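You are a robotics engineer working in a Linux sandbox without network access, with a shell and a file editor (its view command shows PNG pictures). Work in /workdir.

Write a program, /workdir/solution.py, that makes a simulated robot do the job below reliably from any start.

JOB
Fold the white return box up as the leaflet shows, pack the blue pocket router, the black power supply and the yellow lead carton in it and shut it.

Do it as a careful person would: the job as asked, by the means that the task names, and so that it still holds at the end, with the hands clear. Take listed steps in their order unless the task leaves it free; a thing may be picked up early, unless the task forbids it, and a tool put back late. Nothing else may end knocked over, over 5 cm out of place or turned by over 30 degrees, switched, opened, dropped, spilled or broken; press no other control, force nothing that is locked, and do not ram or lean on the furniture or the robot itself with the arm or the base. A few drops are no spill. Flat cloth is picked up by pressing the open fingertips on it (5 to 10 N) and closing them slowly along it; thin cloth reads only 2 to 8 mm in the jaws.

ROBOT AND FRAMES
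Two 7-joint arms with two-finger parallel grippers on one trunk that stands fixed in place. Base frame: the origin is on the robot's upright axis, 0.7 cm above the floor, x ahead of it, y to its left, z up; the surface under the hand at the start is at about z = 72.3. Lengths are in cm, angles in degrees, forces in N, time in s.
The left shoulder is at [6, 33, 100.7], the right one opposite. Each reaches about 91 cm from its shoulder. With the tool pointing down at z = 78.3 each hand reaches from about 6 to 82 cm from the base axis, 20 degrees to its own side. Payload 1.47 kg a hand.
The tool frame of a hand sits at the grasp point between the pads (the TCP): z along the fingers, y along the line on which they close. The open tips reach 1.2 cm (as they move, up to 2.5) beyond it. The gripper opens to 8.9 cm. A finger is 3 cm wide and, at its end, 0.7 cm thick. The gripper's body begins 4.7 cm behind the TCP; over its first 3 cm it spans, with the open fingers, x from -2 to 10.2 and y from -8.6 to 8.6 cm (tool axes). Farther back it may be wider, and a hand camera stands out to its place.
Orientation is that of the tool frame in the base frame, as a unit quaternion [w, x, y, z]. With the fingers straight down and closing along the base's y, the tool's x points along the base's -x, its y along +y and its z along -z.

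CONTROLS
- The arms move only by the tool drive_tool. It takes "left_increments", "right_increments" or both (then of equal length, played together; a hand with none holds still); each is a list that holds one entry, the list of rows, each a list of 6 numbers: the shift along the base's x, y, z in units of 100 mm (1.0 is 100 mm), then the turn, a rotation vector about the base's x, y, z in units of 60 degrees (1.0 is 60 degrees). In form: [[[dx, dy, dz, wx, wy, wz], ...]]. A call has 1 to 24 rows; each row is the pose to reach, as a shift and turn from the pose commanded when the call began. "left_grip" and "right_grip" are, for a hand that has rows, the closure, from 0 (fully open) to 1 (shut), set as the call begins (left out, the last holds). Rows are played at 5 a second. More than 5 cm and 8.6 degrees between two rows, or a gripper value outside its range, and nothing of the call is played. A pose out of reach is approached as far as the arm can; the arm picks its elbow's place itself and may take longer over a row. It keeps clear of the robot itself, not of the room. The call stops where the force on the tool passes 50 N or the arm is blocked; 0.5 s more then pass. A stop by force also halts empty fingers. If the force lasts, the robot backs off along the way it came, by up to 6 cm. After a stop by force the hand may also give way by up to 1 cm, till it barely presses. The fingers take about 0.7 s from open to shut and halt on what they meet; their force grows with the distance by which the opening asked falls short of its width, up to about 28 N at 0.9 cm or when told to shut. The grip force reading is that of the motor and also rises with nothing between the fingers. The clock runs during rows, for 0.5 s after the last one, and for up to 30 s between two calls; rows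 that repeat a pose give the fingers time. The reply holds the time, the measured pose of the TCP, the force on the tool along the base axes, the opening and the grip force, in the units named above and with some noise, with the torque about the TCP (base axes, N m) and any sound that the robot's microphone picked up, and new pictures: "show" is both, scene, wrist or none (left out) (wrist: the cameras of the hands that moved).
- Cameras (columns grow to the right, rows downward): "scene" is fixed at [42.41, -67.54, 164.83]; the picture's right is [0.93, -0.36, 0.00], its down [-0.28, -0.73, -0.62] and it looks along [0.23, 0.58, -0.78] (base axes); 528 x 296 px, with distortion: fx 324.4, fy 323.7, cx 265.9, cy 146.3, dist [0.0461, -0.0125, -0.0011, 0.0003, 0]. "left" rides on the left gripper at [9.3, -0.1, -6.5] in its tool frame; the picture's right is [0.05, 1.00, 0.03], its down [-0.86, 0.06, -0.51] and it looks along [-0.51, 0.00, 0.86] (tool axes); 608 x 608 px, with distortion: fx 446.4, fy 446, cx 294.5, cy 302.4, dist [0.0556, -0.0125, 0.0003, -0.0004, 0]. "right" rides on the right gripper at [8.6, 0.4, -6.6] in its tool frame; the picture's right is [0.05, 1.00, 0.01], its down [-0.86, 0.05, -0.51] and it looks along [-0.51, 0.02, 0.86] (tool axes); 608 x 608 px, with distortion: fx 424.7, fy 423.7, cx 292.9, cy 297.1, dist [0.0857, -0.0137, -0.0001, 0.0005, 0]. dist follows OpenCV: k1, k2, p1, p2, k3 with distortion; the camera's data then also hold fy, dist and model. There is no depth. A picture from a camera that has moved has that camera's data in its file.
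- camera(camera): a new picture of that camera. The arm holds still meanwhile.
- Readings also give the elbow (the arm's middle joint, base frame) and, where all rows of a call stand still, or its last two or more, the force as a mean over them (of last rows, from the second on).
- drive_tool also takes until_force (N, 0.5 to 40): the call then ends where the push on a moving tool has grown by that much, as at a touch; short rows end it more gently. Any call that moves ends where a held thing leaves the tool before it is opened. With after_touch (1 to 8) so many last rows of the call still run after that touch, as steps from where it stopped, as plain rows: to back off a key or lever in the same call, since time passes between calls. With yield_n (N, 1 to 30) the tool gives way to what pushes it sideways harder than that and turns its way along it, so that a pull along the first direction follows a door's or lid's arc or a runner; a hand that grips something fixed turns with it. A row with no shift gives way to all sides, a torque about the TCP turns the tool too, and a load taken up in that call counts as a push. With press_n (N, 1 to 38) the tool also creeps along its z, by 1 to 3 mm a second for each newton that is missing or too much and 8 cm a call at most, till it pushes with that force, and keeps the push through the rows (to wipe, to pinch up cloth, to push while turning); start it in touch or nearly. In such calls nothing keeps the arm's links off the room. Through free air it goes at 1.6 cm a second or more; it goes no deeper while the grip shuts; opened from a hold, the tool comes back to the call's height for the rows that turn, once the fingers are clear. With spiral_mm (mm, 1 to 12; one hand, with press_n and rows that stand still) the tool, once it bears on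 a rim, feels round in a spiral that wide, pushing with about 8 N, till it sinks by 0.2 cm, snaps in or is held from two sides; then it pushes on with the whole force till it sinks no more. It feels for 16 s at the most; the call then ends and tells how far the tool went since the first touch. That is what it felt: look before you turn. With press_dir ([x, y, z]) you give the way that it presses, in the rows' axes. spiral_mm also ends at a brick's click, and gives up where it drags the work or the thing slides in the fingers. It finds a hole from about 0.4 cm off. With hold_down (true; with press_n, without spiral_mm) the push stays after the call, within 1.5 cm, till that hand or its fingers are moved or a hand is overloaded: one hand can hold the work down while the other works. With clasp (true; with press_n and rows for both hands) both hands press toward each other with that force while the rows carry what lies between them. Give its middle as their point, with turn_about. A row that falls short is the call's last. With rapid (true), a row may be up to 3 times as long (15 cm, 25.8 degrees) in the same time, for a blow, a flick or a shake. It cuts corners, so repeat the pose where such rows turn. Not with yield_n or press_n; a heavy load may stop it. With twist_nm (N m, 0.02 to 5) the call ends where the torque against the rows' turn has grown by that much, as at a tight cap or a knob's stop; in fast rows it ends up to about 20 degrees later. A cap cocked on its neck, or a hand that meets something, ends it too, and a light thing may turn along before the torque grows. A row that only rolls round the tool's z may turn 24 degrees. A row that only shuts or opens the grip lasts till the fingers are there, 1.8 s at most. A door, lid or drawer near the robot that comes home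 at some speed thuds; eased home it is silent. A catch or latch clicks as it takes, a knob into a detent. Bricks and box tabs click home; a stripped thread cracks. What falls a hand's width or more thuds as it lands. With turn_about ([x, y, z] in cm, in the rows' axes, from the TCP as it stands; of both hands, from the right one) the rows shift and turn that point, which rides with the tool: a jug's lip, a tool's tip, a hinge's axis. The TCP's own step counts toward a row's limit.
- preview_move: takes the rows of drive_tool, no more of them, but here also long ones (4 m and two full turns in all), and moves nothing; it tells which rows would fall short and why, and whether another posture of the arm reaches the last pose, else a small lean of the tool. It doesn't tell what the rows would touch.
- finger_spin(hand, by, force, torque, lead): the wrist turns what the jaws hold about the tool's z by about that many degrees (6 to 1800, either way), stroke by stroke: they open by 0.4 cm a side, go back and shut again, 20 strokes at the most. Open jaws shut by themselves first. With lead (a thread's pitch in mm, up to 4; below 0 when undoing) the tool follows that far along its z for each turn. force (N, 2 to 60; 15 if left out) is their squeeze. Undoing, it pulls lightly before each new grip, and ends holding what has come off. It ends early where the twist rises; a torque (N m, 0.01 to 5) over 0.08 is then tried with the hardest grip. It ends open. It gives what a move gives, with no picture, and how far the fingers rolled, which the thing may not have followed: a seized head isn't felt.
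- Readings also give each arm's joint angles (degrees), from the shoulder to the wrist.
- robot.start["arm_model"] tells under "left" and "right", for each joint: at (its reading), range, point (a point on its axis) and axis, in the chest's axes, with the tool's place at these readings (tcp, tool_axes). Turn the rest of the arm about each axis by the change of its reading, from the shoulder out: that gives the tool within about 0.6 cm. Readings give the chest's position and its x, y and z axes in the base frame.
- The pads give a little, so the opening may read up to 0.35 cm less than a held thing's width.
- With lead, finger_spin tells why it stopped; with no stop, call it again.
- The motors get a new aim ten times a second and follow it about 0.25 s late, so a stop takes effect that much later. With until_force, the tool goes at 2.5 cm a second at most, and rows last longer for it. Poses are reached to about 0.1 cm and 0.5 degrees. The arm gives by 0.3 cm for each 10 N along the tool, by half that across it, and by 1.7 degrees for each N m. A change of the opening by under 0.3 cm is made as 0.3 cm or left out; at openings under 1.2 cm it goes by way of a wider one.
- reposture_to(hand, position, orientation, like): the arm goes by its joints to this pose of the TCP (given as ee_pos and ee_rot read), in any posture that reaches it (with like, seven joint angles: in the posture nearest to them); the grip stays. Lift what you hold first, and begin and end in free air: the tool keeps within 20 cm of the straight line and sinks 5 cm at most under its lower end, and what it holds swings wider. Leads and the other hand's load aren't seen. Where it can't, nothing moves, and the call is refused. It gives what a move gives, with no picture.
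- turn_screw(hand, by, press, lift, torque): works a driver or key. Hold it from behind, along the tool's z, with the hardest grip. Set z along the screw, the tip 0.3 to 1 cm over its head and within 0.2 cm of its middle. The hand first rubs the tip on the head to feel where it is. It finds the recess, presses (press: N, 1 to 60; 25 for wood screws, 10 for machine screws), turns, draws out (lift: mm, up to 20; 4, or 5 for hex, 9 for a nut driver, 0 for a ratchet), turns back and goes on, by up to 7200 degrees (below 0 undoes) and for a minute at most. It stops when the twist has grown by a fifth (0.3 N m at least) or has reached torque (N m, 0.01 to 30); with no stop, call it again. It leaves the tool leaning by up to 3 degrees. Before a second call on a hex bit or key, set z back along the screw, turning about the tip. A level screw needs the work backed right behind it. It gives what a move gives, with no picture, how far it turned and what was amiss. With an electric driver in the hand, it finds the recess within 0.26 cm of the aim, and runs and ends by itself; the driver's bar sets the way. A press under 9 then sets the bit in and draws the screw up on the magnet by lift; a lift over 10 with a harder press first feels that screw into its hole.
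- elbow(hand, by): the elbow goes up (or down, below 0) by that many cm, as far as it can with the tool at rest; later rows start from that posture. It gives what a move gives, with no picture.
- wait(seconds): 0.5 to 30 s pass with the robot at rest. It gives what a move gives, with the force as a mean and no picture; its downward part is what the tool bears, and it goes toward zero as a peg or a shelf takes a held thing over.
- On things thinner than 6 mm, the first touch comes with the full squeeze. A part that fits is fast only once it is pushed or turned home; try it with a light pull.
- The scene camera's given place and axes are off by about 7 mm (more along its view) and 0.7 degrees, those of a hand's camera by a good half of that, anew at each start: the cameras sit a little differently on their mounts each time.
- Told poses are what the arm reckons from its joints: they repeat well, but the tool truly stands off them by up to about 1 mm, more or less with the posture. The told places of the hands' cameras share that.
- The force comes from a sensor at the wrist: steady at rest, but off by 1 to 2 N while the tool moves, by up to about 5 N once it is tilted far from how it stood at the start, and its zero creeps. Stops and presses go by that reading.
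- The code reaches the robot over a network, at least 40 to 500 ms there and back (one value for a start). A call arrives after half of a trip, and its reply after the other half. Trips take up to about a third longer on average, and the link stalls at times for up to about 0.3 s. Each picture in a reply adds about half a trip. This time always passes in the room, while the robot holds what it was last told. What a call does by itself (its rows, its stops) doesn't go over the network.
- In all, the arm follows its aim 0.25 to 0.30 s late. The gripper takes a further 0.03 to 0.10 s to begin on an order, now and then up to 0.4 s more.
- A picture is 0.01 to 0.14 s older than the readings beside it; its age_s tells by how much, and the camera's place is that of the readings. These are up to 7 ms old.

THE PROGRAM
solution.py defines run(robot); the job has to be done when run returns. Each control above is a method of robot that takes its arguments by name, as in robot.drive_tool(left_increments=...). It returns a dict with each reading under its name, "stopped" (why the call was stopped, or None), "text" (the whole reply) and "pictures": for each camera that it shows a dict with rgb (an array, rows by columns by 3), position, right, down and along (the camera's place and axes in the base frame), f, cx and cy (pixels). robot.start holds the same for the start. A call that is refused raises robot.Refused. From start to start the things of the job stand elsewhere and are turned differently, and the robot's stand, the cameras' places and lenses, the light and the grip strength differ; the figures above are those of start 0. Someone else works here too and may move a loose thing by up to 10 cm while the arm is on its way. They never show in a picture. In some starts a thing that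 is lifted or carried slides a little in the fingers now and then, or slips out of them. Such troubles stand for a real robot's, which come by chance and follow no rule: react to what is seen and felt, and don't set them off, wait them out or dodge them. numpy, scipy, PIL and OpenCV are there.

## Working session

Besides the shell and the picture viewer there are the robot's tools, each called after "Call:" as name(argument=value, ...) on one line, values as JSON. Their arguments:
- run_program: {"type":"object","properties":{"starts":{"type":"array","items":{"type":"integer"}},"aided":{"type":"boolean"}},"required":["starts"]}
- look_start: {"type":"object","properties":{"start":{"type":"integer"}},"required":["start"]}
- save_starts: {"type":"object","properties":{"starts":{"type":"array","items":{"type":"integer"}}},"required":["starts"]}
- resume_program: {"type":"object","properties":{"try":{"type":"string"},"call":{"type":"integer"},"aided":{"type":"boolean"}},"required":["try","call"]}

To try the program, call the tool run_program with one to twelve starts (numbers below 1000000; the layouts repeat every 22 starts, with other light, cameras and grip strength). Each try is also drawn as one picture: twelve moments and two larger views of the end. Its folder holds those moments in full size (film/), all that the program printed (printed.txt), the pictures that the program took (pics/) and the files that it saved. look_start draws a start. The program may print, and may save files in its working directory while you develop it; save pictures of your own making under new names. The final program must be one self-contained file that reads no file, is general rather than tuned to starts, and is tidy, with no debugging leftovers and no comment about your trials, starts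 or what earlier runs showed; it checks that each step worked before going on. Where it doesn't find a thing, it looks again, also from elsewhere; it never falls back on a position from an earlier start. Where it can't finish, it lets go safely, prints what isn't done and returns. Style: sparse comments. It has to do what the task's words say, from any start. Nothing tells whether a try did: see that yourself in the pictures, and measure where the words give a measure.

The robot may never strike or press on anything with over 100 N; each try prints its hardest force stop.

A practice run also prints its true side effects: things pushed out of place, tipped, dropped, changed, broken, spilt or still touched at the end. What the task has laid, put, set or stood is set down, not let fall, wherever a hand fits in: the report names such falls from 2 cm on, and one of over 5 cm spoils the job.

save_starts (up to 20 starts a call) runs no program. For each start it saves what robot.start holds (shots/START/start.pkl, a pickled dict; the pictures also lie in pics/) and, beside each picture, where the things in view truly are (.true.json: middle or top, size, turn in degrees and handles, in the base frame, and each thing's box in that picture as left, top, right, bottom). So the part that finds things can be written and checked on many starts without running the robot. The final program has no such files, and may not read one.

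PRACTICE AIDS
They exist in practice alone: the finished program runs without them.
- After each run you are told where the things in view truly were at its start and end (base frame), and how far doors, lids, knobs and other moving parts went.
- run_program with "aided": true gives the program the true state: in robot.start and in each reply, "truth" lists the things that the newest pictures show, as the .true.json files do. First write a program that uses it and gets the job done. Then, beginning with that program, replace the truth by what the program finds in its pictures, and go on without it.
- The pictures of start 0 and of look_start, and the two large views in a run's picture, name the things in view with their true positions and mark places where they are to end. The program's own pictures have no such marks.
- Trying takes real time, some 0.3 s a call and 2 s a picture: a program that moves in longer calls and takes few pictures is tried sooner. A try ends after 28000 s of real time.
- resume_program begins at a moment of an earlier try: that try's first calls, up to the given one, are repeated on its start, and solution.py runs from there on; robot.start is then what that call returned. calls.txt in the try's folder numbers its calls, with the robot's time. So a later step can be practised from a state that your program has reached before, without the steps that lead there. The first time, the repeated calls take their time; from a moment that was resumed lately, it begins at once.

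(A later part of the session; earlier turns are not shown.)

```bash
cd /workdir && cat lib0.py lib1.py exp_z.py
```

```text
import numpy as np, cv2, json, pickle
from scipy.spatial.transform import Rotation as Rot
np.set_printoptions(precision=2,suppress=True,linewidth=200)
_LOG=[]
def log(*a):
    if not _LOG: _LOG.append(open('log.txt','w'))
    print(*a,file=_LOG[0],flush=True)
def quat_R(q): return Rot.from_quat([q[1],q[2],q[3],q[0]]).as_matrix()
def R_quat(R):
    q=Rot.from_matrix(R).as_quat(); return [float(q[3]),float(q[0]),float(q[1]),float(q[2])]
def rot(axis,deg):
    a=np.array(axis,float); a/=np.linalg.norm(a); t=np.radians(deg)
    K=np.array([[0,-a[2],a[1]],[a[2],0,-a[0]],[-a[1],a[0],0]])
    return np.eye(3)+np.sin(t)*K+(1-np.cos(t))*K@K
X,Y,Z=np.eye(3)
def V(*a): return np.array(a,float)
def ori(cam,lean_to=0,lean=0):
    "camera azimuth; the body leans toward azimuth lean_to"
    return rot(rot(Z,lean_to)@Y,lean)@rot(Z,cam)@np.diag([1.,-1,-1])
def rv(R): return Rot.from_matrix(R).as_rotvec()
class Kin:
    def __init__(s,m,chest):
        s.at=np.array(m['at']); s.lim=np.array(m['range']); s.P=np.array(m['point'])+chest; s.A=np.array(m['axis'])
        s.tcp=np.array(m['tcp'])+chest; s.R=np.array(m['tool_axes']).T
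    def fk(s,q):
        R=np.eye(3); t=np.zeros(3); P=[];A=[]
        for i in range(7):
            p=R@s.P[i]+t; a=R@s.A[i]; P.append(p); A.append(a)
            Q=rot(a,q[i]-s.at[i]); R=Q@R; t=Q@(t-p)+p
        return R@s.tcp+t,R@s.R,np.array(P),np.array(A)
    def ik(s,p,R,q0,it=60,pull=0.3):
        q=np.array(q0,float)
        for k in range(it):
            t,Q,P,A=s.fk(q)
            e=np.r_[(p-t)/30,rv(R@Q.T)]
            J=np.vstack([np.cross(A,t-P).T/30,A.T])
            Ji=J.T@np.linalg.inv(J@J.T+1e-3*np.eye(6))
            g=np.zeros(7); g[2]=-np.radians(q[2])*(pull if k<it-15 else 0)
            d=Ji@e+(np.eye(7)-Ji@J)@g
            d*=min(1,.4/max(1e-9,abs(d).max()))
            q=np.clip(q+np.degrees(d),s.lim[:,0]+2,s.lim[:,1]-2)
            if abs(d).max()<1e-4: break
        return q,np.linalg.norm(e)*30
    def nice(s,p,R):
        az=np.degrees(np.arctan2(*(p-s.P[0])[1::-1]))
        cam=np.degrees(np.arctan2(R[1,0]+R[0,1],R[0,0]-R[1,1]))
        sg=s.A[0][2]
        j7=-sg*((cam-az+180)%360-180)
        return s.ik(p,R,[sg*az,10,0,100,0,70,np.clip(j7,-160,160)])
class Bot:
    def __init__(s,robot):
        s.r=robot; s.last=robot.start
        s.cmd={h:s.pose(h) for h in ('left','right')}
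        if 'arm_model' in s.last: s.kin={h:Kin(s.last['arm_model'][h],np.array(s.last['chest position'])) for h in s.cmd}
    def pose(s,h): return np.array(s.last[h+'_ee_pos'],float),quat_R(s.last[h+'_ee_rot'])
    def F(s,h): return np.array(s.last.get(h+'_mean force',s.last[h+'_contact_force']))
    def rep(s,h,p,R):
        p=np.array(p,float); q,e=s.kin[h].nice(p,R)
        s.last=s.r.reposture_to(hand=h,position=list(map(float,p)),orientation=R_quat(R),like=list(map(float,q))); s.cmd[h]=s.pose(h)
        log('rep',h,q,e,s.last[h+'_joint angles'],s.pose(h)[0]-p,s.extra())
    def extra(s):
        return {k:v for k,v in s.last.items() if v is not None and not k.startswith(('left_','right_','chest','text','truth','pictures','left joints','right joints','stops so far'))}
    def shot(s,h,name=None):
        r=s.r.camera(camera=h)
        if name: pickle.dump((r,{k:v for k,v in s.last.items() if k!='pictures'}),open(name+'.pkl','wb'))
        return r
    def go(s,step=4.0,astep=7.0,grip=None,rest=0,**kw):
        goals={h:kw.pop(h) for h in ('left','right') if h in kw}
        goals={h:(g if isinstance(g,list) else [g]) for h,g in goals.items()}
        paths={h:[] for h in goals}; cur={h:s.cmd[h] for h in goals}
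        for j in range(len(next(iter(goals.values())))):
            n=1
            for h in goals:
                p,R=goals[h][j]; p0,R0=cur[h]
                n=max(n,int(np.ceil(np.linalg.norm(np.array(p)-p0)/step)),int(np.ceil(np.degrees(np.linalg.norm(rv(R@R0.T)))/astep)))
            for h in goals:
                p,R=goals[h][j]; p0,R0=cur[h]; w=rv(R@R0.T)
                paths[h]+=[(p0+(np.array(p)-p0)*k/n,Rot.from_rotvec(w*k/n).as_matrix()@R0) for k in range(1,n+1)]
                cur[h]=paths[h][-1]
        for h in goals: paths[h]+=[cur[h]]*rest; n=len(paths[h])
        for i in range(0,n,24):
            a=dict(kw)
            for h in paths:
                p0,R0=s.cmd[h]
                a[h+'_increments']=[[[*map(float,(p-p0)/10),*map(float,np.degrees(rv(R@R0.T))/60)] for p,R in paths[h][i:i+24]]]
                if grip is not None: a[h+'_grip']=grip
            s.last=s.r.drive_tool(**a)
            ex=s.extra(); odd=len(ex)>1 or 'press_n' in kw
            for h in paths: s.cmd[h]=paths[h][i:i+24][-1] if not odd else s.pose(h)
            if odd: log('  !',{k:str(v)[:110] for k,v in ex.items() if not k.startswith('stopped ')})
            if s.last['stopped'] or 'out of reach' in s.last['text'] or (odd and 'until_force' in kw): break
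        return s.last
def tr(r): return {t['name'].replace('white return box ',''):t for t in r.get('truth',[])}
def angles(r): return {k:round(t['now']) for k,t in tr(r).items() if abs(t.get('now',0))>.5}
def tipz(w): return np.sqrt(5.5**2-(w/2-.9)**2)-3.0
class Frame:
    def __init__(s,o,yaw): s.o=np.array(o,float); s.R=rot(Z,yaw); s.yaw=yaw
    def __call__(s,p,R,pt=(0,0,2.43)):
        Rw=s.R@R; return s.o+s.R@np.array(p,float)-Rw@np.array(pt,float),Rw
    def inv(s,pose,pt=(0,0,2.43)): return s.R.T@(pose[0]+pose[1]@np.array(pt,float)-s.o)
KQ=np.array([1570,1200,732,740,639,788,1e4])*100
def push(b,h,pose,F,pt=(0,0,2.43)):
    "pose to command so that the tool stands at pose and exerts F at pt"
    F=np.array(F,float)
    t,R,P,A=b.kin[h].fk(b.last[h+'_joint angles']); z=pose[1][:,2]
    dq=np.cross(A,t+R@np.array(pt,float)-P)@F/KQ
    return pose[0]+np.cross(A,t-P).T@dq+.021*F+.011*z*(z@F), Rot.from_rotvec(A.T@dq).as_matrix()@pose[1]
def true_frame(r):
    T=tr(r); bx=T['white return box']; c=np.array(bx['centre']); yaw=bx['yaw']
    for n,sg in (('lid flap',1),('lid',1),('inner wall',-1)):
        if n in T and abs(T[n]['pivot'][2]-c[2])<.2:
            d=sg*(np.array(T[n]['pivot'])-c); yaw=np.degrees(np.arctan2(d[1],d[0]))-90; break
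    return Frame([c[0],c[1],(c[2]-.15+bx['foot_top_z'][0])/2],yaw)
TIP=2.43
def cs(a): return np.cos(np.radians(a)),np.sin(np.radians(a))
class Work:
    "moves in the box frame: u away from the robot, v to the lid"
    def __init__(s,robot,B):
        s.b=Bot(robot); s.r=robot
        if not hasattr(s.b,'kin'): 
            s.b.kin={h:Kin(AM[h],V(0,0,100.7)) for h in AM}
        if robot.start['t']>0:
            for h in AM: s.b.cmd[h]=push(s.b,h,s.b.cmd[h],-s.b.F(h))
        s.set(B)
    def set(s,B):
        s.o=B.o; s.m=1 if B.R[1,1]>0 else -1
        s.A=B.R@np.diag([s.m,1,1]); s.Bh,s.Fh=('left','right') if s.m>0 else ('right','left')
    def pose(s,h,p,R,pt=(0,0,TIP),F=None):
        M=np.diag([1,s.m,1]); Rw=s.A@R@M; pt=M@V(*pt)
        q=(s.o+s.A@V(*p)-Rw@pt,Rw)
        return q if F is None else push(s.b,h,q,s.A@V(*F),pt)
    def go(s,h,*wps,**k): return s.b.go(**{h:[s.pose(h,*w) for w in wps]},**k)
    def go2(s,fw,bw,**k): return s.b.go(**{s.Fh:[s.pose(s.Fh,*w) for w in fw],s.Bh:[s.pose(s.Bh,*w) for w in bw]},**k)
    def rep(s,h,p,R): s.b.rep(h,*s.pose(h,p,R))
    def at(s,h,pt=(0,0,TIP)):
        p,R=s.b.pose(h); return s.A.T@(p+R@(V(*pt)*[1,s.m,1])-s.o)
    def Rof(s,h): return s.A.T@s.b.pose(h)[1]@np.diag([1,s.m,1])
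    def F(s,h): return s.A.T@s.b.F(h)
    def st(s,h,tag=''): log(tag,s.at(h),s.F(h),s.b.last[h+'_gripper_width'],'t',s.b.last['t'])
    def look(s,tag='',cam='scene'):
        r=s.b.shot(cam); T=tr(r); bx=T.get('white return box')
        a={k:t['now'] for k,t in T.items() if 'now' in t}; old=s.__dict__.setdefault('ang',{})
        ch={k:round(v) for k,v in sorted(a.items()) if abs(v-old.get(k,0))>.7}; old.update({k:a[k] for k in ch})
        log('==',tag,ch,bx and (s.A.T@(bx['centre']-s.o),bx['yaw'],bx['tilt'])); return r
    def up(s,h,z=9):
        p=s.at(h); s.go(h,((p[0],p[1],z),s.Rof(h)),step=2.5)
    def hold(s,h,u,v,f=32,lean=25,z0=8):
        az=90 if h==s.Bh else -90; R=ori(az,az,lean); pt=(1.5,0,TIP)
        s.go(h,((u,v,z0),R,pt),((u,v,1.2),R,pt),grip=1,step=2.5)
        s.go(h,((u,v,.3),R,pt),((u,v,.27),R,pt,(0,0,-f)),step=.4,rest=2)
        s.held=h,s.pose(h,(u,v,.27),R,pt),f
    def gh(s,h,*wps,**k):
        g,q,f=s.held
        hs=[push(s.b,g,q,-f*Z-(.7*s.A@(V(*w[3])*[1,1,0]) if len(w)>3 else 0),(1.5,0,TIP)) for w in wps]
        return s.b.go(**{h:[s.pose(h,*w) for w in wps],g:hs},**k)
    def release(s,z=9):
        g,q,f=s.held; s.b.go(**{g:q},step=.5); s.b.go(**{g:(q[0]+z*Z,q[1])},step=2.5)
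def arc(hinge,d,a,r,R,pt,N=0,T=0):
    c,s=cs(a); d=V(*d); e=c*d+s*Z; n=-s*d+c*Z
    return (V(*hinge)+r*e-.15*n,R,pt,-N*e+T*n)
def catch(w,h,e,d,R,pt):
    e=V(*e); d=V(*d); p=e+.7*d
    w.go(h,(p+8*Z,R,pt),(p+Z,R,pt),grip=1,rest=2); f0=w.F(h)
    for z in (-.2,-.4,-.6):
        w.go(h,(p+z*Z,R,pt),step=.4,rest=2); f=w.F(h)-f0; q=w.at(h,pt); log(' down',q,f)
        if f[2]>3 or q[2]<-.25: break
    table=f[2]>3; e[2]=q[2]; e=e+.1*d
    for i in range(4):
        a=w.pose(h,e,R,pt,(-2*Z-d)*table); b=w.pose(h,e,R,pt,-2*Z*table-6*d); b[0][2]=min(a[0][2],b[0][2])
        w.b.go(**{h:[a,b]},step=.3,rest=2); f=w.F(h)-f0; q=w.at(h,pt); log(' in',q,f)
        e+=d*((q-e)@d)
        if f@d>.55*f[2]+2: break
    w.go(h,(e,R,pt,-6*d-7*Z*table),step=.3,rest=2); q=w.at(h,pt); log(' edge',q,w.F(h)-f0)
    return e+d*((q-e)@d)
def lift(w,h,hinge,d,L,R,pt,N=19,top=35):
    e=V(*hinge)*[1,1,0]+L*V(*d); d=V(*d)
    hinge=V(*hinge)+catch(w,h,e,d,R,pt)-e
    w.gh(h,*[arc(hinge,d,a,L,R,pt,min(N,9+a*.7),6*min(1,a/17)) for a in (0,2,4,6,9,12,15,*range(20,top+1,5))],rest=2); w.st(h,w.F(w.held[0])); w.look('lift',h)
    w.gh(h,arc(hinge,d,top-15,L,R,pt,8),arc(hinge,d,top-18,L+.5,R,pt),step=.4)
    return hinge*[1,1,0]+.15*Z
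def fold(w,h,hinge,d,L,R,pt,top,T=3,dwell=0,pre=True):
    if pre: hinge=lift(w,h,hinge,d,L,R,pt)
    p2=V(*pt)-.6*Z
    w.go(h,arc(hinge,d,9,L+.6,R,p2),rest=1)
    w.go(h,*[arc(hinge,d,a,L,R,p2,7-a*.06,min(4,(a-9)*.2)) for a in [9,14,*range(20,91,10)]],rest=2); w.st(h,'90')
    w.go(h,*[arc(hinge,d,a,L-.75,R,pt,0,3) for a in range(100,top,10)],arc(hinge,d,top,L-.8,R,pt,0,T),rest=2); w.st(h,'top')
    if dwell: w.r.wait(seconds=dwell)
    w.look('pressed',h)
    w.go(h,*[arc(hinge,d,a,L-.5,R,pt) for a in range(top-15,85,-15)],arc(hinge,d,80,L+.3,R,pt),arc(hinge,d,85,L+4,R,pt))
def ear(w,h,su,sv,top,dwell=0):
    hv=7.85 if sv>0 else -7.7; R=ori(90*sv); r=4.0
    def wp(a,z=1.9,gap=0):
        c,s=cs(a); e=V(-su*s,sv*c,0); n=V(su*c,sv*s,0)
        sup=max(1.5*abs(n[1])+.47*abs(n[0]),.85*abs(n[1])+1.25*abs(n[0]))
        return (V(su*10.15,hv,z)+r*e+(sup+.15+gap)*n,R)
    w.go(h,wp(0,8,3),wp(0,5.5,3)); w.go(h,wp(0,1.9,3),step=1.2)
    w.go(h,*[wp(a) for a in [*range(0,top,12),top]],step=1.5,rest=2); w.st(h,'ear')
    if dwell: w.r.wait(seconds=dwell)
    w.look('pressed',h)
    w.go(h,wp(135),wp(115,1.5),wp(95,1),wp(75,.7),wp(65,.7),wp(65,9))

def roll(a1,phi,r,R,pt,N=0,T=0):
    c,s=cs(a1+min(90,phi*.75)); c1,s1=cs(a1); H=V(0,-8.15-4.7*c1-.7*c,.15+4.7*s1+.7*s)
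    return arc(H,(0,-1,0),a1+phi,r,R,pt,N,T)
def front_up(w,h):
    H=(0,-12.85,.15); d=V(0,-1,0); R=ori(-90,-90,1); pt=V(-1.5,0,TIP); e=V(0,-18.07,0)
    w.go(h,(e+.8*d+9*Z,R,pt),(e+.8*d+Z,R,pt),grip=1)
    w.go(h,(e+.6*d,R,pt,-Z),(e,R,pt,-Z),(e,R,pt,-12*d-.5*Z),step=.3,rest=2); w.st(h,'edge')
    w.go(h,*[arc(H,d,a,5.22,R,pt,12,4*min(1,a/30)) for a in (0,2,4,7,*range(10,61,5))],rest=2); w.st(h,60)
    w.go(h,arc(H,d,50,5.9,R,pt),arc(H,d,20,6.2,R,pt),rest=1); w.look('rest',h)


def front(w,F):
    front_up(w,F)
    R=ori(-90,-90,12); p2=V(-1.5,0,TIP-1)
    w.go(F,roll(0,22,5.3,R,p2),roll(0,22,4.55,R,p2,3),roll(3,28,4.55,R,p2,3,1),roll(10,38,4.55,R,p2,3,2),step=.5)
    w.go(F,*[roll(a,48,4.55,ori(-90,-90,12-(a-10)*.3),p2,2,2) for a in (20,30,40)])
    R=ori(-90); pt=V(-1.5,0,TIP)
    w.go(F,*[roll(a,50,3.55,R,pt,0,2) for a in (50,60,70,80,86)],rest=2); w.st(F); w.look('90',F)
    front2(w,F)
def front2(w,F):
    R=ori(-90); pt=V(-1.5,0,TIP)
    for ph in ([(50,2.5,3),(50,1.4,4)],[(60,1.2,7),(70,1.2,9)],[(80,1.2,10),(90,1.2,14)]):
        w.go(F,*[roll(89,p,r,R,pt,0,T) for p,r,T in ph],rest=2,step=.5); w.st(F); w.look(ph[-1],F)
    w.go(F,((0,-6.25,5),R,pt,(0,0,-18)),rest=2); w.st(F); w.look('top',F)
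    R=ori(-90,90,4); pt=V(1.5,0,TIP)
    w.go(F,roll(90,80,0,R,pt),roll(90,85,2,R,pt))
    for ph in ([(90,105),(90,120)],[(90,135),(90,150)],[(90,160),(90,170)],[(90,180)],[(90,186)]):
        w.go(F,*[roll(a,p,3.4 if p>110 else 2.6,R,pt,0,4) for a,p in ph],rest=2,step=1); w.st(F); w.look(ph[-1],F)
    w.go(F,((0,-3,2),R),((0,-4,10),R)); w.look('free',F)

def lidpt(be,la,r,R,pt,T=0,off=0):
    c,s=cs(be); H=V(0,8.15+4.7*c,.15+4.7*s); c,s=cs(be+la)
    return arc(H+off*V(0,-s,c),(0,1,0),be+la,r,R,pt,0,T)

def guard_wp(lean,f=20):
    c,s=cs(lean*.35); return ((0,-8.3,5),ori(-90,-90,lean),(-.2,0,TIP),(0,f*s,-f*c))
def guard(w,F):
    p,R,pt,_=guard_wp(30)
    w.go(F,((0,-9,10),R,pt),((0,-8.4,5.6),R,pt),grip=1)
    w.go(F,(p,R,pt),guard_wp(30),step=.4,rest=2); w.st(F,'guard')
def lidface(be,la,r,R,T=0):
    c,s=cs(be+la); n=R.T@V(0,-s,c)
    return lidpt(be,la,r,R,(0,0,TIP),T,-1.5*abs(n[0])-.47*abs(n[1]))
def back(w):
    F,B=w.Fh,w.Bh; R=ori(90,90,-1); pt=V(-1.5,0,TIP); d=Y; Hf=(0,28.15,.15)
    Hf=lift(w,B,Hf,d,3.8,R,pt,top=45); w.go(B,arc(Hf,d,15,4.6,R,pt)); w.look('preset',B)
    w.release(); w.go(F,((0,-3,9),ori(-90,-90,15))); w.hold(F,0,-3,f=15,lean=15); w.set(true_frame(w.look()))
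    H=(0,8.15,.15)
    w.go(B,((0,32.6,.45),ori(90,90,5),pt),((0,31.8,.45),ori(90,90,5),pt,(0,-2,0)),step=.3,rest=2); w.st(B,'under')
    for A in (((3,8,.6,3),(5,18,.6,3),(8,30,.6,3)),((11,40,.8,2),(14,40,1.4,2),(18,38,2,2),(22,35,2.5,2),(30,33,3,2))):
        w.go(B,*[arc(H,d,a,23.6,ori(90,90,l),pt-k*Z,N,1) for a,l,k,N in A],rest=2); w.st(B); w.look(A[-1],B)
    R=ori(90,90,30)
    w.go(B,*[arc(H,Y,a,23.5,R,pt-3*Z,2,1) for a in range(35,60,5)],rest=2); w.st(B); w.look('58',B)
    w.go(B,*[lidface(a,10,17-(a-50)*.1,R,1) for a in range(50,93,6)],rest=2); w.st(B); w.look('90')
    w.go(B,*[lidface(a,0,14,R) for a in range(95,69,-8)],lidface(65,0,22,R),lidface(50,0,23,R),lidface(35,0,24,R),lidface(30,0,27,R)); w.look('rest')
def shut(w,a0):
    F,B=w.Fh,w.Bh; H=(0,8.15,.15)
    R=ori(90,90,33); pt=(-1.5,0,TIP-2)
    w.go(B,((0,35,24),R),arc(H,Y,a0,27,R,pt),arc(H,Y,a0,23,R,pt),grip=1)
    w.go(B,arc(H,Y,a0,20.15,R,pt,2),step=.5)
    w.go(B,*[arc(H,Y,a,20.05,R,pt,2,1) for a in range(a0,58,5)],rest=2); w.st(B); w.look('57')
    w.go(B,*[lidface(a,8,13,R,1) for a in range(54,91,6)],rest=2); w.st(B); w.look('90')
    w.go(B,*[lidface(90,a,13-a*.04,R,1) for a in range(16,53,6)],rest=2); w.st(B); w.look('52')
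    for a,l in ((60,30),(65,30),(66,20),(67,12),(70,6),(74,6),(78,6),(81,6)):
        w.go2([guard_wp(l)],[lidface(90,a,10.5,R,1)],rest=2,step=1); w.st(B,w.F(F)); w.look(a)
        if np.linalg.norm(w.F(B))>15: return
    R6=ori(-90,-90,6)
    w.go(F,((0,-8.5,5.4),R6),((0,-11,5.6),R6),((0,-15,10),R6),step=1); w.look()
    for a,T in ((86,2),(90,3),(92,6)):
        w.go(B,lidface(90,a,10.5,R,T),rest=2,step=.4); w.st(B); w.look(a)
    w.r.wait(seconds=20)
    w.go(B,((0,-2,10),R),((0,6,22),R),step=1); w.look('free'); w.r.wait(seconds=30); w.look()
def lid_frame(w):
    T=tr(w.look()); T.update(tr(w.look('',w.Bh))); d=np.array(T['lid flap']['pivot'])-T['back wall']['pivot']; yaw=np.degrees(np.arctan2(d[1],d[0]))-90
    o=np.array(T['lid']['centre'])-20.5*rot(Z,yaw)@Y; o[2]=72.78; w.set(Frame(o,yaw)); log(o,yaw)
def run(robot):
    w=Work(robot,Frame([54.5,-10.0,72.78],1)); F,B=w.Fh,w.Bh; w.held=F,w.b.pose(F),32
    back(w)
    w.go(B,((0,34,22),ori(90))); w.release(14); R=ori(-90,-90,20); pt=(1.5,0,TIP)
    w.go(F,((0,8,17),R,pt),((-3,18,14),R,pt)); w.look('above'); w.go(F,((-3,18,1),R,pt),step=1); w.look('rocked')
    w.hold(F,-3,18,10,20,1.2); w.go(F,((-5.3,18,.27),R,pt,(-3.5,0,-10)),step=.5); w.go(F,((-5.3,18,1.2),R,pt)); lid_frame(w)
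    w.go(B,((5,28,12),ori(90)))
    for s in (1,-1):
        w.hold(F,-3*s,18,32,20,1.2); lid_frame(w)
        fold(w,B,(s*9.7,22,.15),(s,0,0),3.9,rot(Y,-s)@ori(90),(0,-s*.47,TIP),172,5); w.look('wing'); w.go(B,((0,31,10),ori(90))); w.release(1)
    w.hold(F,0,17,32,20,1.2); lid_frame(w)
    w.go(B,((0,34,8),ori(90))); fold(w,B,(0,28.15,.15),(0,1,0),3.8,ori(90,90,1),(-1.5,0,TIP),125,4,pre=False); w.look('flap')
    w.go(B,((0,35,24),ori(90))); w.release(2); w.go(F,((0,12,18),R,pt),step=1.5); w.look('free')
    R=ori(-90); w.go(F,((0,3,20),R)); w.go(F,((0,3,1),R),step=1); w.go(F,((0,3,.3),R,(0,0,TIP),(0,0,-3))); w.up(F,10); w.set(true_frame(w.look('back'))); log(w.o,w.A)
```

```bash
cd /workdir; cat dev.py; cat L; cat S; cat tv.py; cat truth.py
```

```text
import pickle
np.set_printoptions(precision=2,suppress=True,linewidth=200)
_LOG=[]
def log(*a):
    if not _LOG: _LOG.append(open('log.txt','w'))
    print(*a,file=_LOG[0],flush=True)
def tr(r): return {t['name'].replace('white return box ',''):t for t in r.get('truth',[])}
#!/bin/bash
cd /workdir; d=$(ls -d runs/* | tail -1); echo $d; cat $d/log.txt | sed "s/'//g; s/array//g; s/left/L/g; s/right/R/g; s/front/fr/g; s/back/bk/g; s/  */ /g"; tail -1 $d/calls.txt
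#!/usr/bin/env python3
import sys,cv2,numpy as np,glob
d=sorted(glob.glob('/workdir/runs/*'))[-1]; a=sys.argv[1:]; sc=1.0
if a[0].startswith('r='): d=sorted(glob.glob('/workdir/runs/'+a.pop(0)[2:]+'*'))[-1]
if a[0].startswith('s='): sc=float(a.pop(0)[2:])
fs=sorted(glob.glob(d+'/pics/*.png')); ims=[]
for k in a:
    f=fs[int(k)]; im=cv2.imread(f); print(f)
    im=cv2.resize(im,None,fx=sc*608/im.shape[0],fy=sc*608/im.shape[0],interpolation=cv2.INTER_AREA if sc<1 else cv2.INTER_CUBIC); ims.append(im)
h=min(i.shape[0] for i in ims); cv2.imwrite('/workdir/v/a.png',np.hstack([i[:h] for i in ims]))
import pickle,time,sys
exec(open('core.py').read()+open('vision.py').read())
np.set_printoptions(precision=2,suppress=True,linewidth=200)
from truth import truth
def load(i):
    D,T=pickle.load(open(f'runs/042_start{i}/survey.pkl','rb')); M={c:np.zeros(6) for c in ('left','right','scene')}
    return [View(c,p,M[c],q,w) for c,p,q,_,w in D],T,M
def tbox(T):
    o=np.array(T['white return box']['centre']); d=np.array(T['lid flap']['centre'])-T['inner wall']['centre']
    return Box(x=o[0],y=o[1],z=o[2]-.15,yaw=heading(d))
def draw(b,v,reach=.3):
    im=np.ascontiguousarray(v.data['rgb'][...,::-1]); im[v.clear<.5]//=2; im[v.clear<.5,0]+=60; m=match_outline(b,v,reach)
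    if m:
        r=misfit(b,v,m)
        for f,n,e,w in zip(m['found'],m['normals'],r,m['weight']): cv2.circle(im,tuple(np.int32(np.round((f+e*n)*16))),24,(0,200,0) if abs(e)<2 and w>.5 else (0,0,255),-1,cv2.LINE_AA,4)
    return im
POSE=dict(x=3,y=3,z=1,yaw=5)
if __name__=='__main__':
    acc={}
    for i in (0,2,11,13,16,20,21):
        Vs,T,M=load(i); t=tbox(T); t0=time.time(); e=lambda b:np.array([b[k]-t[k] for k in t])
        b=search_blank(Vs[:2]+Vs[3:6],73); t1=time.time()
        b1,q1=fit_box(b,Vs[:2]+Vs[3:6],POSE,calibrate=True)
        b2,q=fit_box(b1,Vs[:2]+Vs[3:],POSE,calibrate=True); t2=time.time()
        p,n=find_table_edge(Vs[3:],b2['z'])
        print(i,e(b),e(b1),round(q1,2),e(b2),round(q,2),M['left'],round(p[0],1),round(heading(n),1),'%.1f %.1f'%(t1-t0,t2-t1))
        for v in Vs[6:]:
            m=match_outline(b2,v,.3); r=misfit(b2,v,m)
            for k,l,x,w in zip(m['panel'],m['local'],r,m['weight']):
                n=list(PANELS)[k]; j=np.argmin(np.linalg.norm(EDGE_POINT[:,:2]-l[:2],axis=1)+(EDGE_PANEL!=k)); o=EDGE_OUT[j]
                if w>.9: acc.setdefault((n if isinstance(n,str) else n[0],round(abs(o[0]),1),round(o[1],1)+0),[]).append(-x*norm(b2.to_base(l)-v.eye())/v.data['f'])
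    print('; '.join(f'{k[0]} {k[1]},{k[2]}: {np.median(a):.2f}' for k,a in sorted(acc.items())))
import json, pickle, numpy as np
def truth(i):
    T={}
    for c in ['scene','left','right']:
        for t in json.load(open(f'shots/{i}/pics/000_{c}.true.json'))['things']:
            T[t['name'].replace('white return box ','')]=t
    return T
def start(i): return pickle.load(open(f'shots/{i}/start.pkl','rb'))
```

```bash
cd /workdir && ls runs | tr '\n' ' '; for r in 021 025 026; do d=$(ls -d runs/$r* | head -1); echo "== $d"; sed -n '/^def run(robot)/,$p' $d/solution.py; done; cat runs/021*/log.txt | cut -c1-200 | head -80
```

```text
003_start1 004_start7 005_start7 006_start7 007_start7 008_start7 009_start7 010_start7 011_start7 012_start7 013_start14 013_start7 013_start9 014_start7 015_start7 016_start7 017_start7 018_start7 019_start7 020_start7 021_start7 022_start7 023_start7 024_start7 025_start7 026_start7 027_start7 028_start7 029_start7 030_start7 031_start7 032_start7 033_start7 034_start7 035_start7 036_start7 037_start7 038_start7 039_start7 040_start7 041_start3 042_start0 042_start11 042_start13 042_start16 042_start2 042_start20 042_start21 == runs/021_start7
def run(robot):
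    w=Work(robot,true_frame(robot.start)); F,B=w.Fh,w.Bh
    w.rep(B,(0,22,22),ori(90,90,25)); w.rep(F,(5,-12,22),ori(-90))
    w.hold(B,0,5.5)
    for s in (1,-1):
        fold(w,F,(s*10.15,-1,.15),(s,0,0),4.7,rot(Y,s)@ori(-90),(0,s*.47,TIP),150,8,18); w.look('side')
    w.set(true_frame(w.look()))
    for s in (1,-1):
        ear(w,F,s,-1,158); w.look('ear')
    w.hold(F,0,-5); w.up(B)
    for s in (1,-1):
        ear(w,B,s,1,158); w.look('ear')
    w.hold(B,0,5.5,lean=30); w.up(F); w.set(true_frame(w.look())); log(w.o,w.A)
    front(w,F)
== runs/025_start7
def run(robot):
    w=Work(robot,Frame([54.9,-10.8,72.78],.7)); F,B=w.Fh,w.Bh
    R=ori(-90,90,2); pt=V(1.5,0,TIP); w.st(B,'B')
    w.b.go(**{B:push(w.b,B,w.b.cmd[B],w.A@V(0,9,0),(1.5,0,TIP))},rest=2); w.st(B,'B')
    w.go(F,roll(90,140,3.6,R,pt,0,4),roll(90,140,4.3,R,pt,0,4),roll(90,150,4.3,R,pt,0,4),rest=2,step=.3); w.st(F); w.look('',F)
    for v,z in ((-5.7,1.2),(-5.9,1.5),(-6.1,1.7),(-6.4,1.9),(-6.7,2),(-7,2.1),(-7.3,2.1),(-7.4,1.6)):
        w.go(F,((0,v,z),R,pt,(0,-12,2)),rest=2,step=.3); w.st(F,w.F(B)); w.look('',F)
    w.go(F,((0,-3,2),R),((0,-4,10),R)); w.look('free',F); w.look('',B)
== runs/026_start7
def run(robot):
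    w=Work(robot,Frame([54.9,-11.1,72.78],.7)); F,B=w.Fh,w.Bh
    R=ori(-90)
    w.go(F,((0,-7.8,7),R),((0,-7.8,5.6),R))
    for f in (5,12,20,30):
        w.go(F,((0,-7.8,5.05),R,(0,0,TIP),(0,0,-f)),step=.3,rest=2); w.st(F); w.look('',F)
    w.up(F); w.look('free',F); w.look('',B)
    w.up(B,12); w.go(B,((0,26,12),ori(90)))
    w.go(F,((0,0,13),R),((0,15,13),R)); w.hold(F,0,15,lean=20); w.set(true_frame(w.look())); log(w.o,w.A)
    for s in (1,-1):
        fold(w,B,(s*9.7,22,.15),(s,0,0),3.9,rot(Y,s)@ori(90),(0,-s*.47,TIP),172,5); w.look('wing')
    w.set(true_frame(w.look()))
    fold(w,B,(0,28.15,.15),(0,1,0),3.8,ori(90,90,1),(-1.5,0,TIP),172,6); w.set(true_frame(w.look('flap'))); log(w.o,w.A)
rep left [ 15.42   4.86  -0.03 114.83  29.08  55.68  92.58] 2.1171987173628182e-06 [18.2, 4.9, -2.8, 114.8, 29.2, 55.6, 92.5] [ 0.06 -0.02  0.  ] {'t': 5.6}
rep right [10.32 16.37  0.   95.27 -0.   68.36 97.47] 0.0012601114750044864 [13.4, 16.6, -3.5, 95.1, 1.1, 68.5, 96.7] [-0.   -0.   -0.05] {'t': 11.5}
edge [15.35 -1.06  0.16] [12.36 -0.44  0.28] 0.0 t 24.0
30 [14.61 -1.1   2.4 ] [10.88 -1.27  0.91] 0.0 t 27.1
90 [10.72 -0.9   4.3 ] [3.41 1.02 0.46] 0.0 t 31.9
top [ 7.47 -0.91  2.69] [ 3.49 -0.   11.48] 0.0 t 34.4
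== pressed {'right back ear': -27, 'right front ear': -27, 'right side': 146} (array([-0.1 ,  0.  ,  0.12]), 3.0, 0)
== side {'right back ear': -12, 'right front ear': -12, 'right side': 87} (array([-0.1 ,  0.  ,  0.12]), 3.0, 0)
edge [-15.31  -1.11  -0.  ] [-12.33  -1.24  -0.34] 0.0 t 63.2
30 [-14.47  -1.11   2.56] [-11.23  -2.52   1.73] 0.0 t 66.3
90 [-10.56  -0.97   4.35] [-3.18  0.48 -0.08] 0.0 t 71.3
top [-7.08 -0.9   2.62] [-5.13 -0.19 11.82] 0.0 t 73.9
== pressed {'left back ear': -26, 'left front ear': -26, 'left side': 145} (array([0.3 , 0.08, 0.12]), 3.0, 0)
== side {'left back ear': -11, 'left front ear': -11, 'left side': 87} (array([ 0.3 , -0.01,  0.12]), 3.0, 0)
==  {} (array([ 0.3 , -0.01,  0.12]), 3.0, 0)
ear [ 7.17 -4.62  1.98] [-0.01 -0.54 -0.2 ] 0.0 t 105.6
== pressed {'inner wall': 1, 'right front ear': 159, 'right side': 75} (array([-0.66,  0.74,  0.12]), 1.0, 0)
== ear {'right front ear': 86} (array([-0.56,  0.74,  0.12]), 1.0, 0)
ear [-7.06 -4.65  1.96] [ 0.8  -0.5  -0.07] 0.0 t 117.5
== pressed {'left front ear': 142} (array([-0.57,  0.54,  0.12]), 1.0, 0)
== ear {'left front ear': 76, 'left side': 86} (array([-0.47,  0.53,  0.12]), 1.0, 0)
ear [7.08 4.77 1.89] [-0.56  0.11  0.07] 0.0 t 137.4
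== pressed {'right back ear': 156, 'right side': 80} (array([-0.47,  0.53,  0.12]), 1.0, 0)
== ear {'right back ear': 84} (array([-0.47,  0.53,  0.12]), 1.0, 0)
ear [-7.17  4.74  1.93] [ 0.45  0.3  -0.28] 0.0 t 149.5
== pressed {'left back ear': 155, 'left side': 82} (array([-0.47,  0.53,  0.12]), 1.0, 0)
== ear {'left back ear': 84} (array([-0.47,  0.53,  0.12]), 1.0, 0)
==  {} (array([-0.47,  0.53,  0.12]), 1.0, 0)
[ 54.9  -10.8   72.78] [[ 1.   -0.01  0.  ]
 [ 0.01  1.    0.  ]
 [ 0.    0.    1.  ]]
edge [  0.07 -19.64   0.06] [  0.54 -13.59   1.73] 0.0 t 167.7
60 [ -0.28 -16.57   4.03] [ 0.07 -3.98  1.29] 0.0 t 172.0
== rest {'wall top': 22} (array([0.  , 0.  , 0.12]), 1.0, 0)
 [-0.02 -7.06  7.98] [ 0.65 -1.31  1.27] 0.0 t 181.3
== 90 {'front wall': 87, 'inner wall': 9, 'left front ear': 92, 'left side': 79, 'right front ear': 91, 'wall top': 40} (array([0.  , 0.  , 0.12]), 1.0, 0)
 [-0.02 -5.86  6.76] [-0.7  -1.44  6.41] 0.0 t 183.5
== (86, 75) {'front wall': 92, 'inner wall': 25, 'left front ear': 98, 'left side': 80, 'right front ear': 98, 'wall top': 42} (array([0.  , 0.  , 0.12]), 1.0, 0)
 [-0.01 -5.58  5.48] [-1.85 -1.33  8.33] 0.0 t 185.7
== (86, 95) {'inner wall': 44, 'left side': 82, 'right side': 82, 'wall top': 44} (array([0.  , 0.  , 0.12]), 1.0, 0)
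 [-0.13 -2.92  3.05] [-0.13  1.    3.51] 0.0 t 188.5
== (90, 120) {'front wall': 90, 'inner wall': 78, 'left front ear': 92, 'left side': 85, 'right front ear': 92, 'right side': 85, 'wall top': 48} (array([0.  , 0.  , 0.12]), 1.0, 0)
 [-0.11 -3.91  2.07] [-1.9   4.7   7.55] 0.0 t 190.9
== (90, 150) {'front wall': 88, 'inner wall': 100, 'left front ear': 89, 'left side': 86, 'right front ear': 89, 'right side': 86} (array([0.  , 0.  , 0.12]), 1.0, 0)
 [-0.07 -4.77  1.49] [-0.18  8.86  2.3 ] 0.0 t 193.2
== (90, 170) {'front wall': 89, 'inner wall': 111, 'left side': 87, 'right side': 87, 'wall top': 51} (array([0.  , 0.  , 0.12]), 1.0, 0)
 [-0.11 -5.6   1.22] [ 1.42  5.82 -1.88] 0.0 t 195.2
== (90, 180) {'front wall': 90, 'inner wall': 120, 'left side': 88, 'right side': 88, 'wall top': 53} (array([0.  , 0.  , 0.12]), 1.0, 0)
 [-0.14 -5.82  1.22] [ 1.37  6.74 -2.64] 0.0 t 197.3
== (90, 186) {'inner wall': 122, 'wall top': 55} (array([0.  , 0.  , 0.12]), 1.0, 0)
== free {'front wall': 52, 'inner wall': 69, 'left front ear': 85, 'left side': 87, 'right front ear': 86, 'wall top': 29} (array([0.  , 0.  , 0.12]), 1.0, 0)
```

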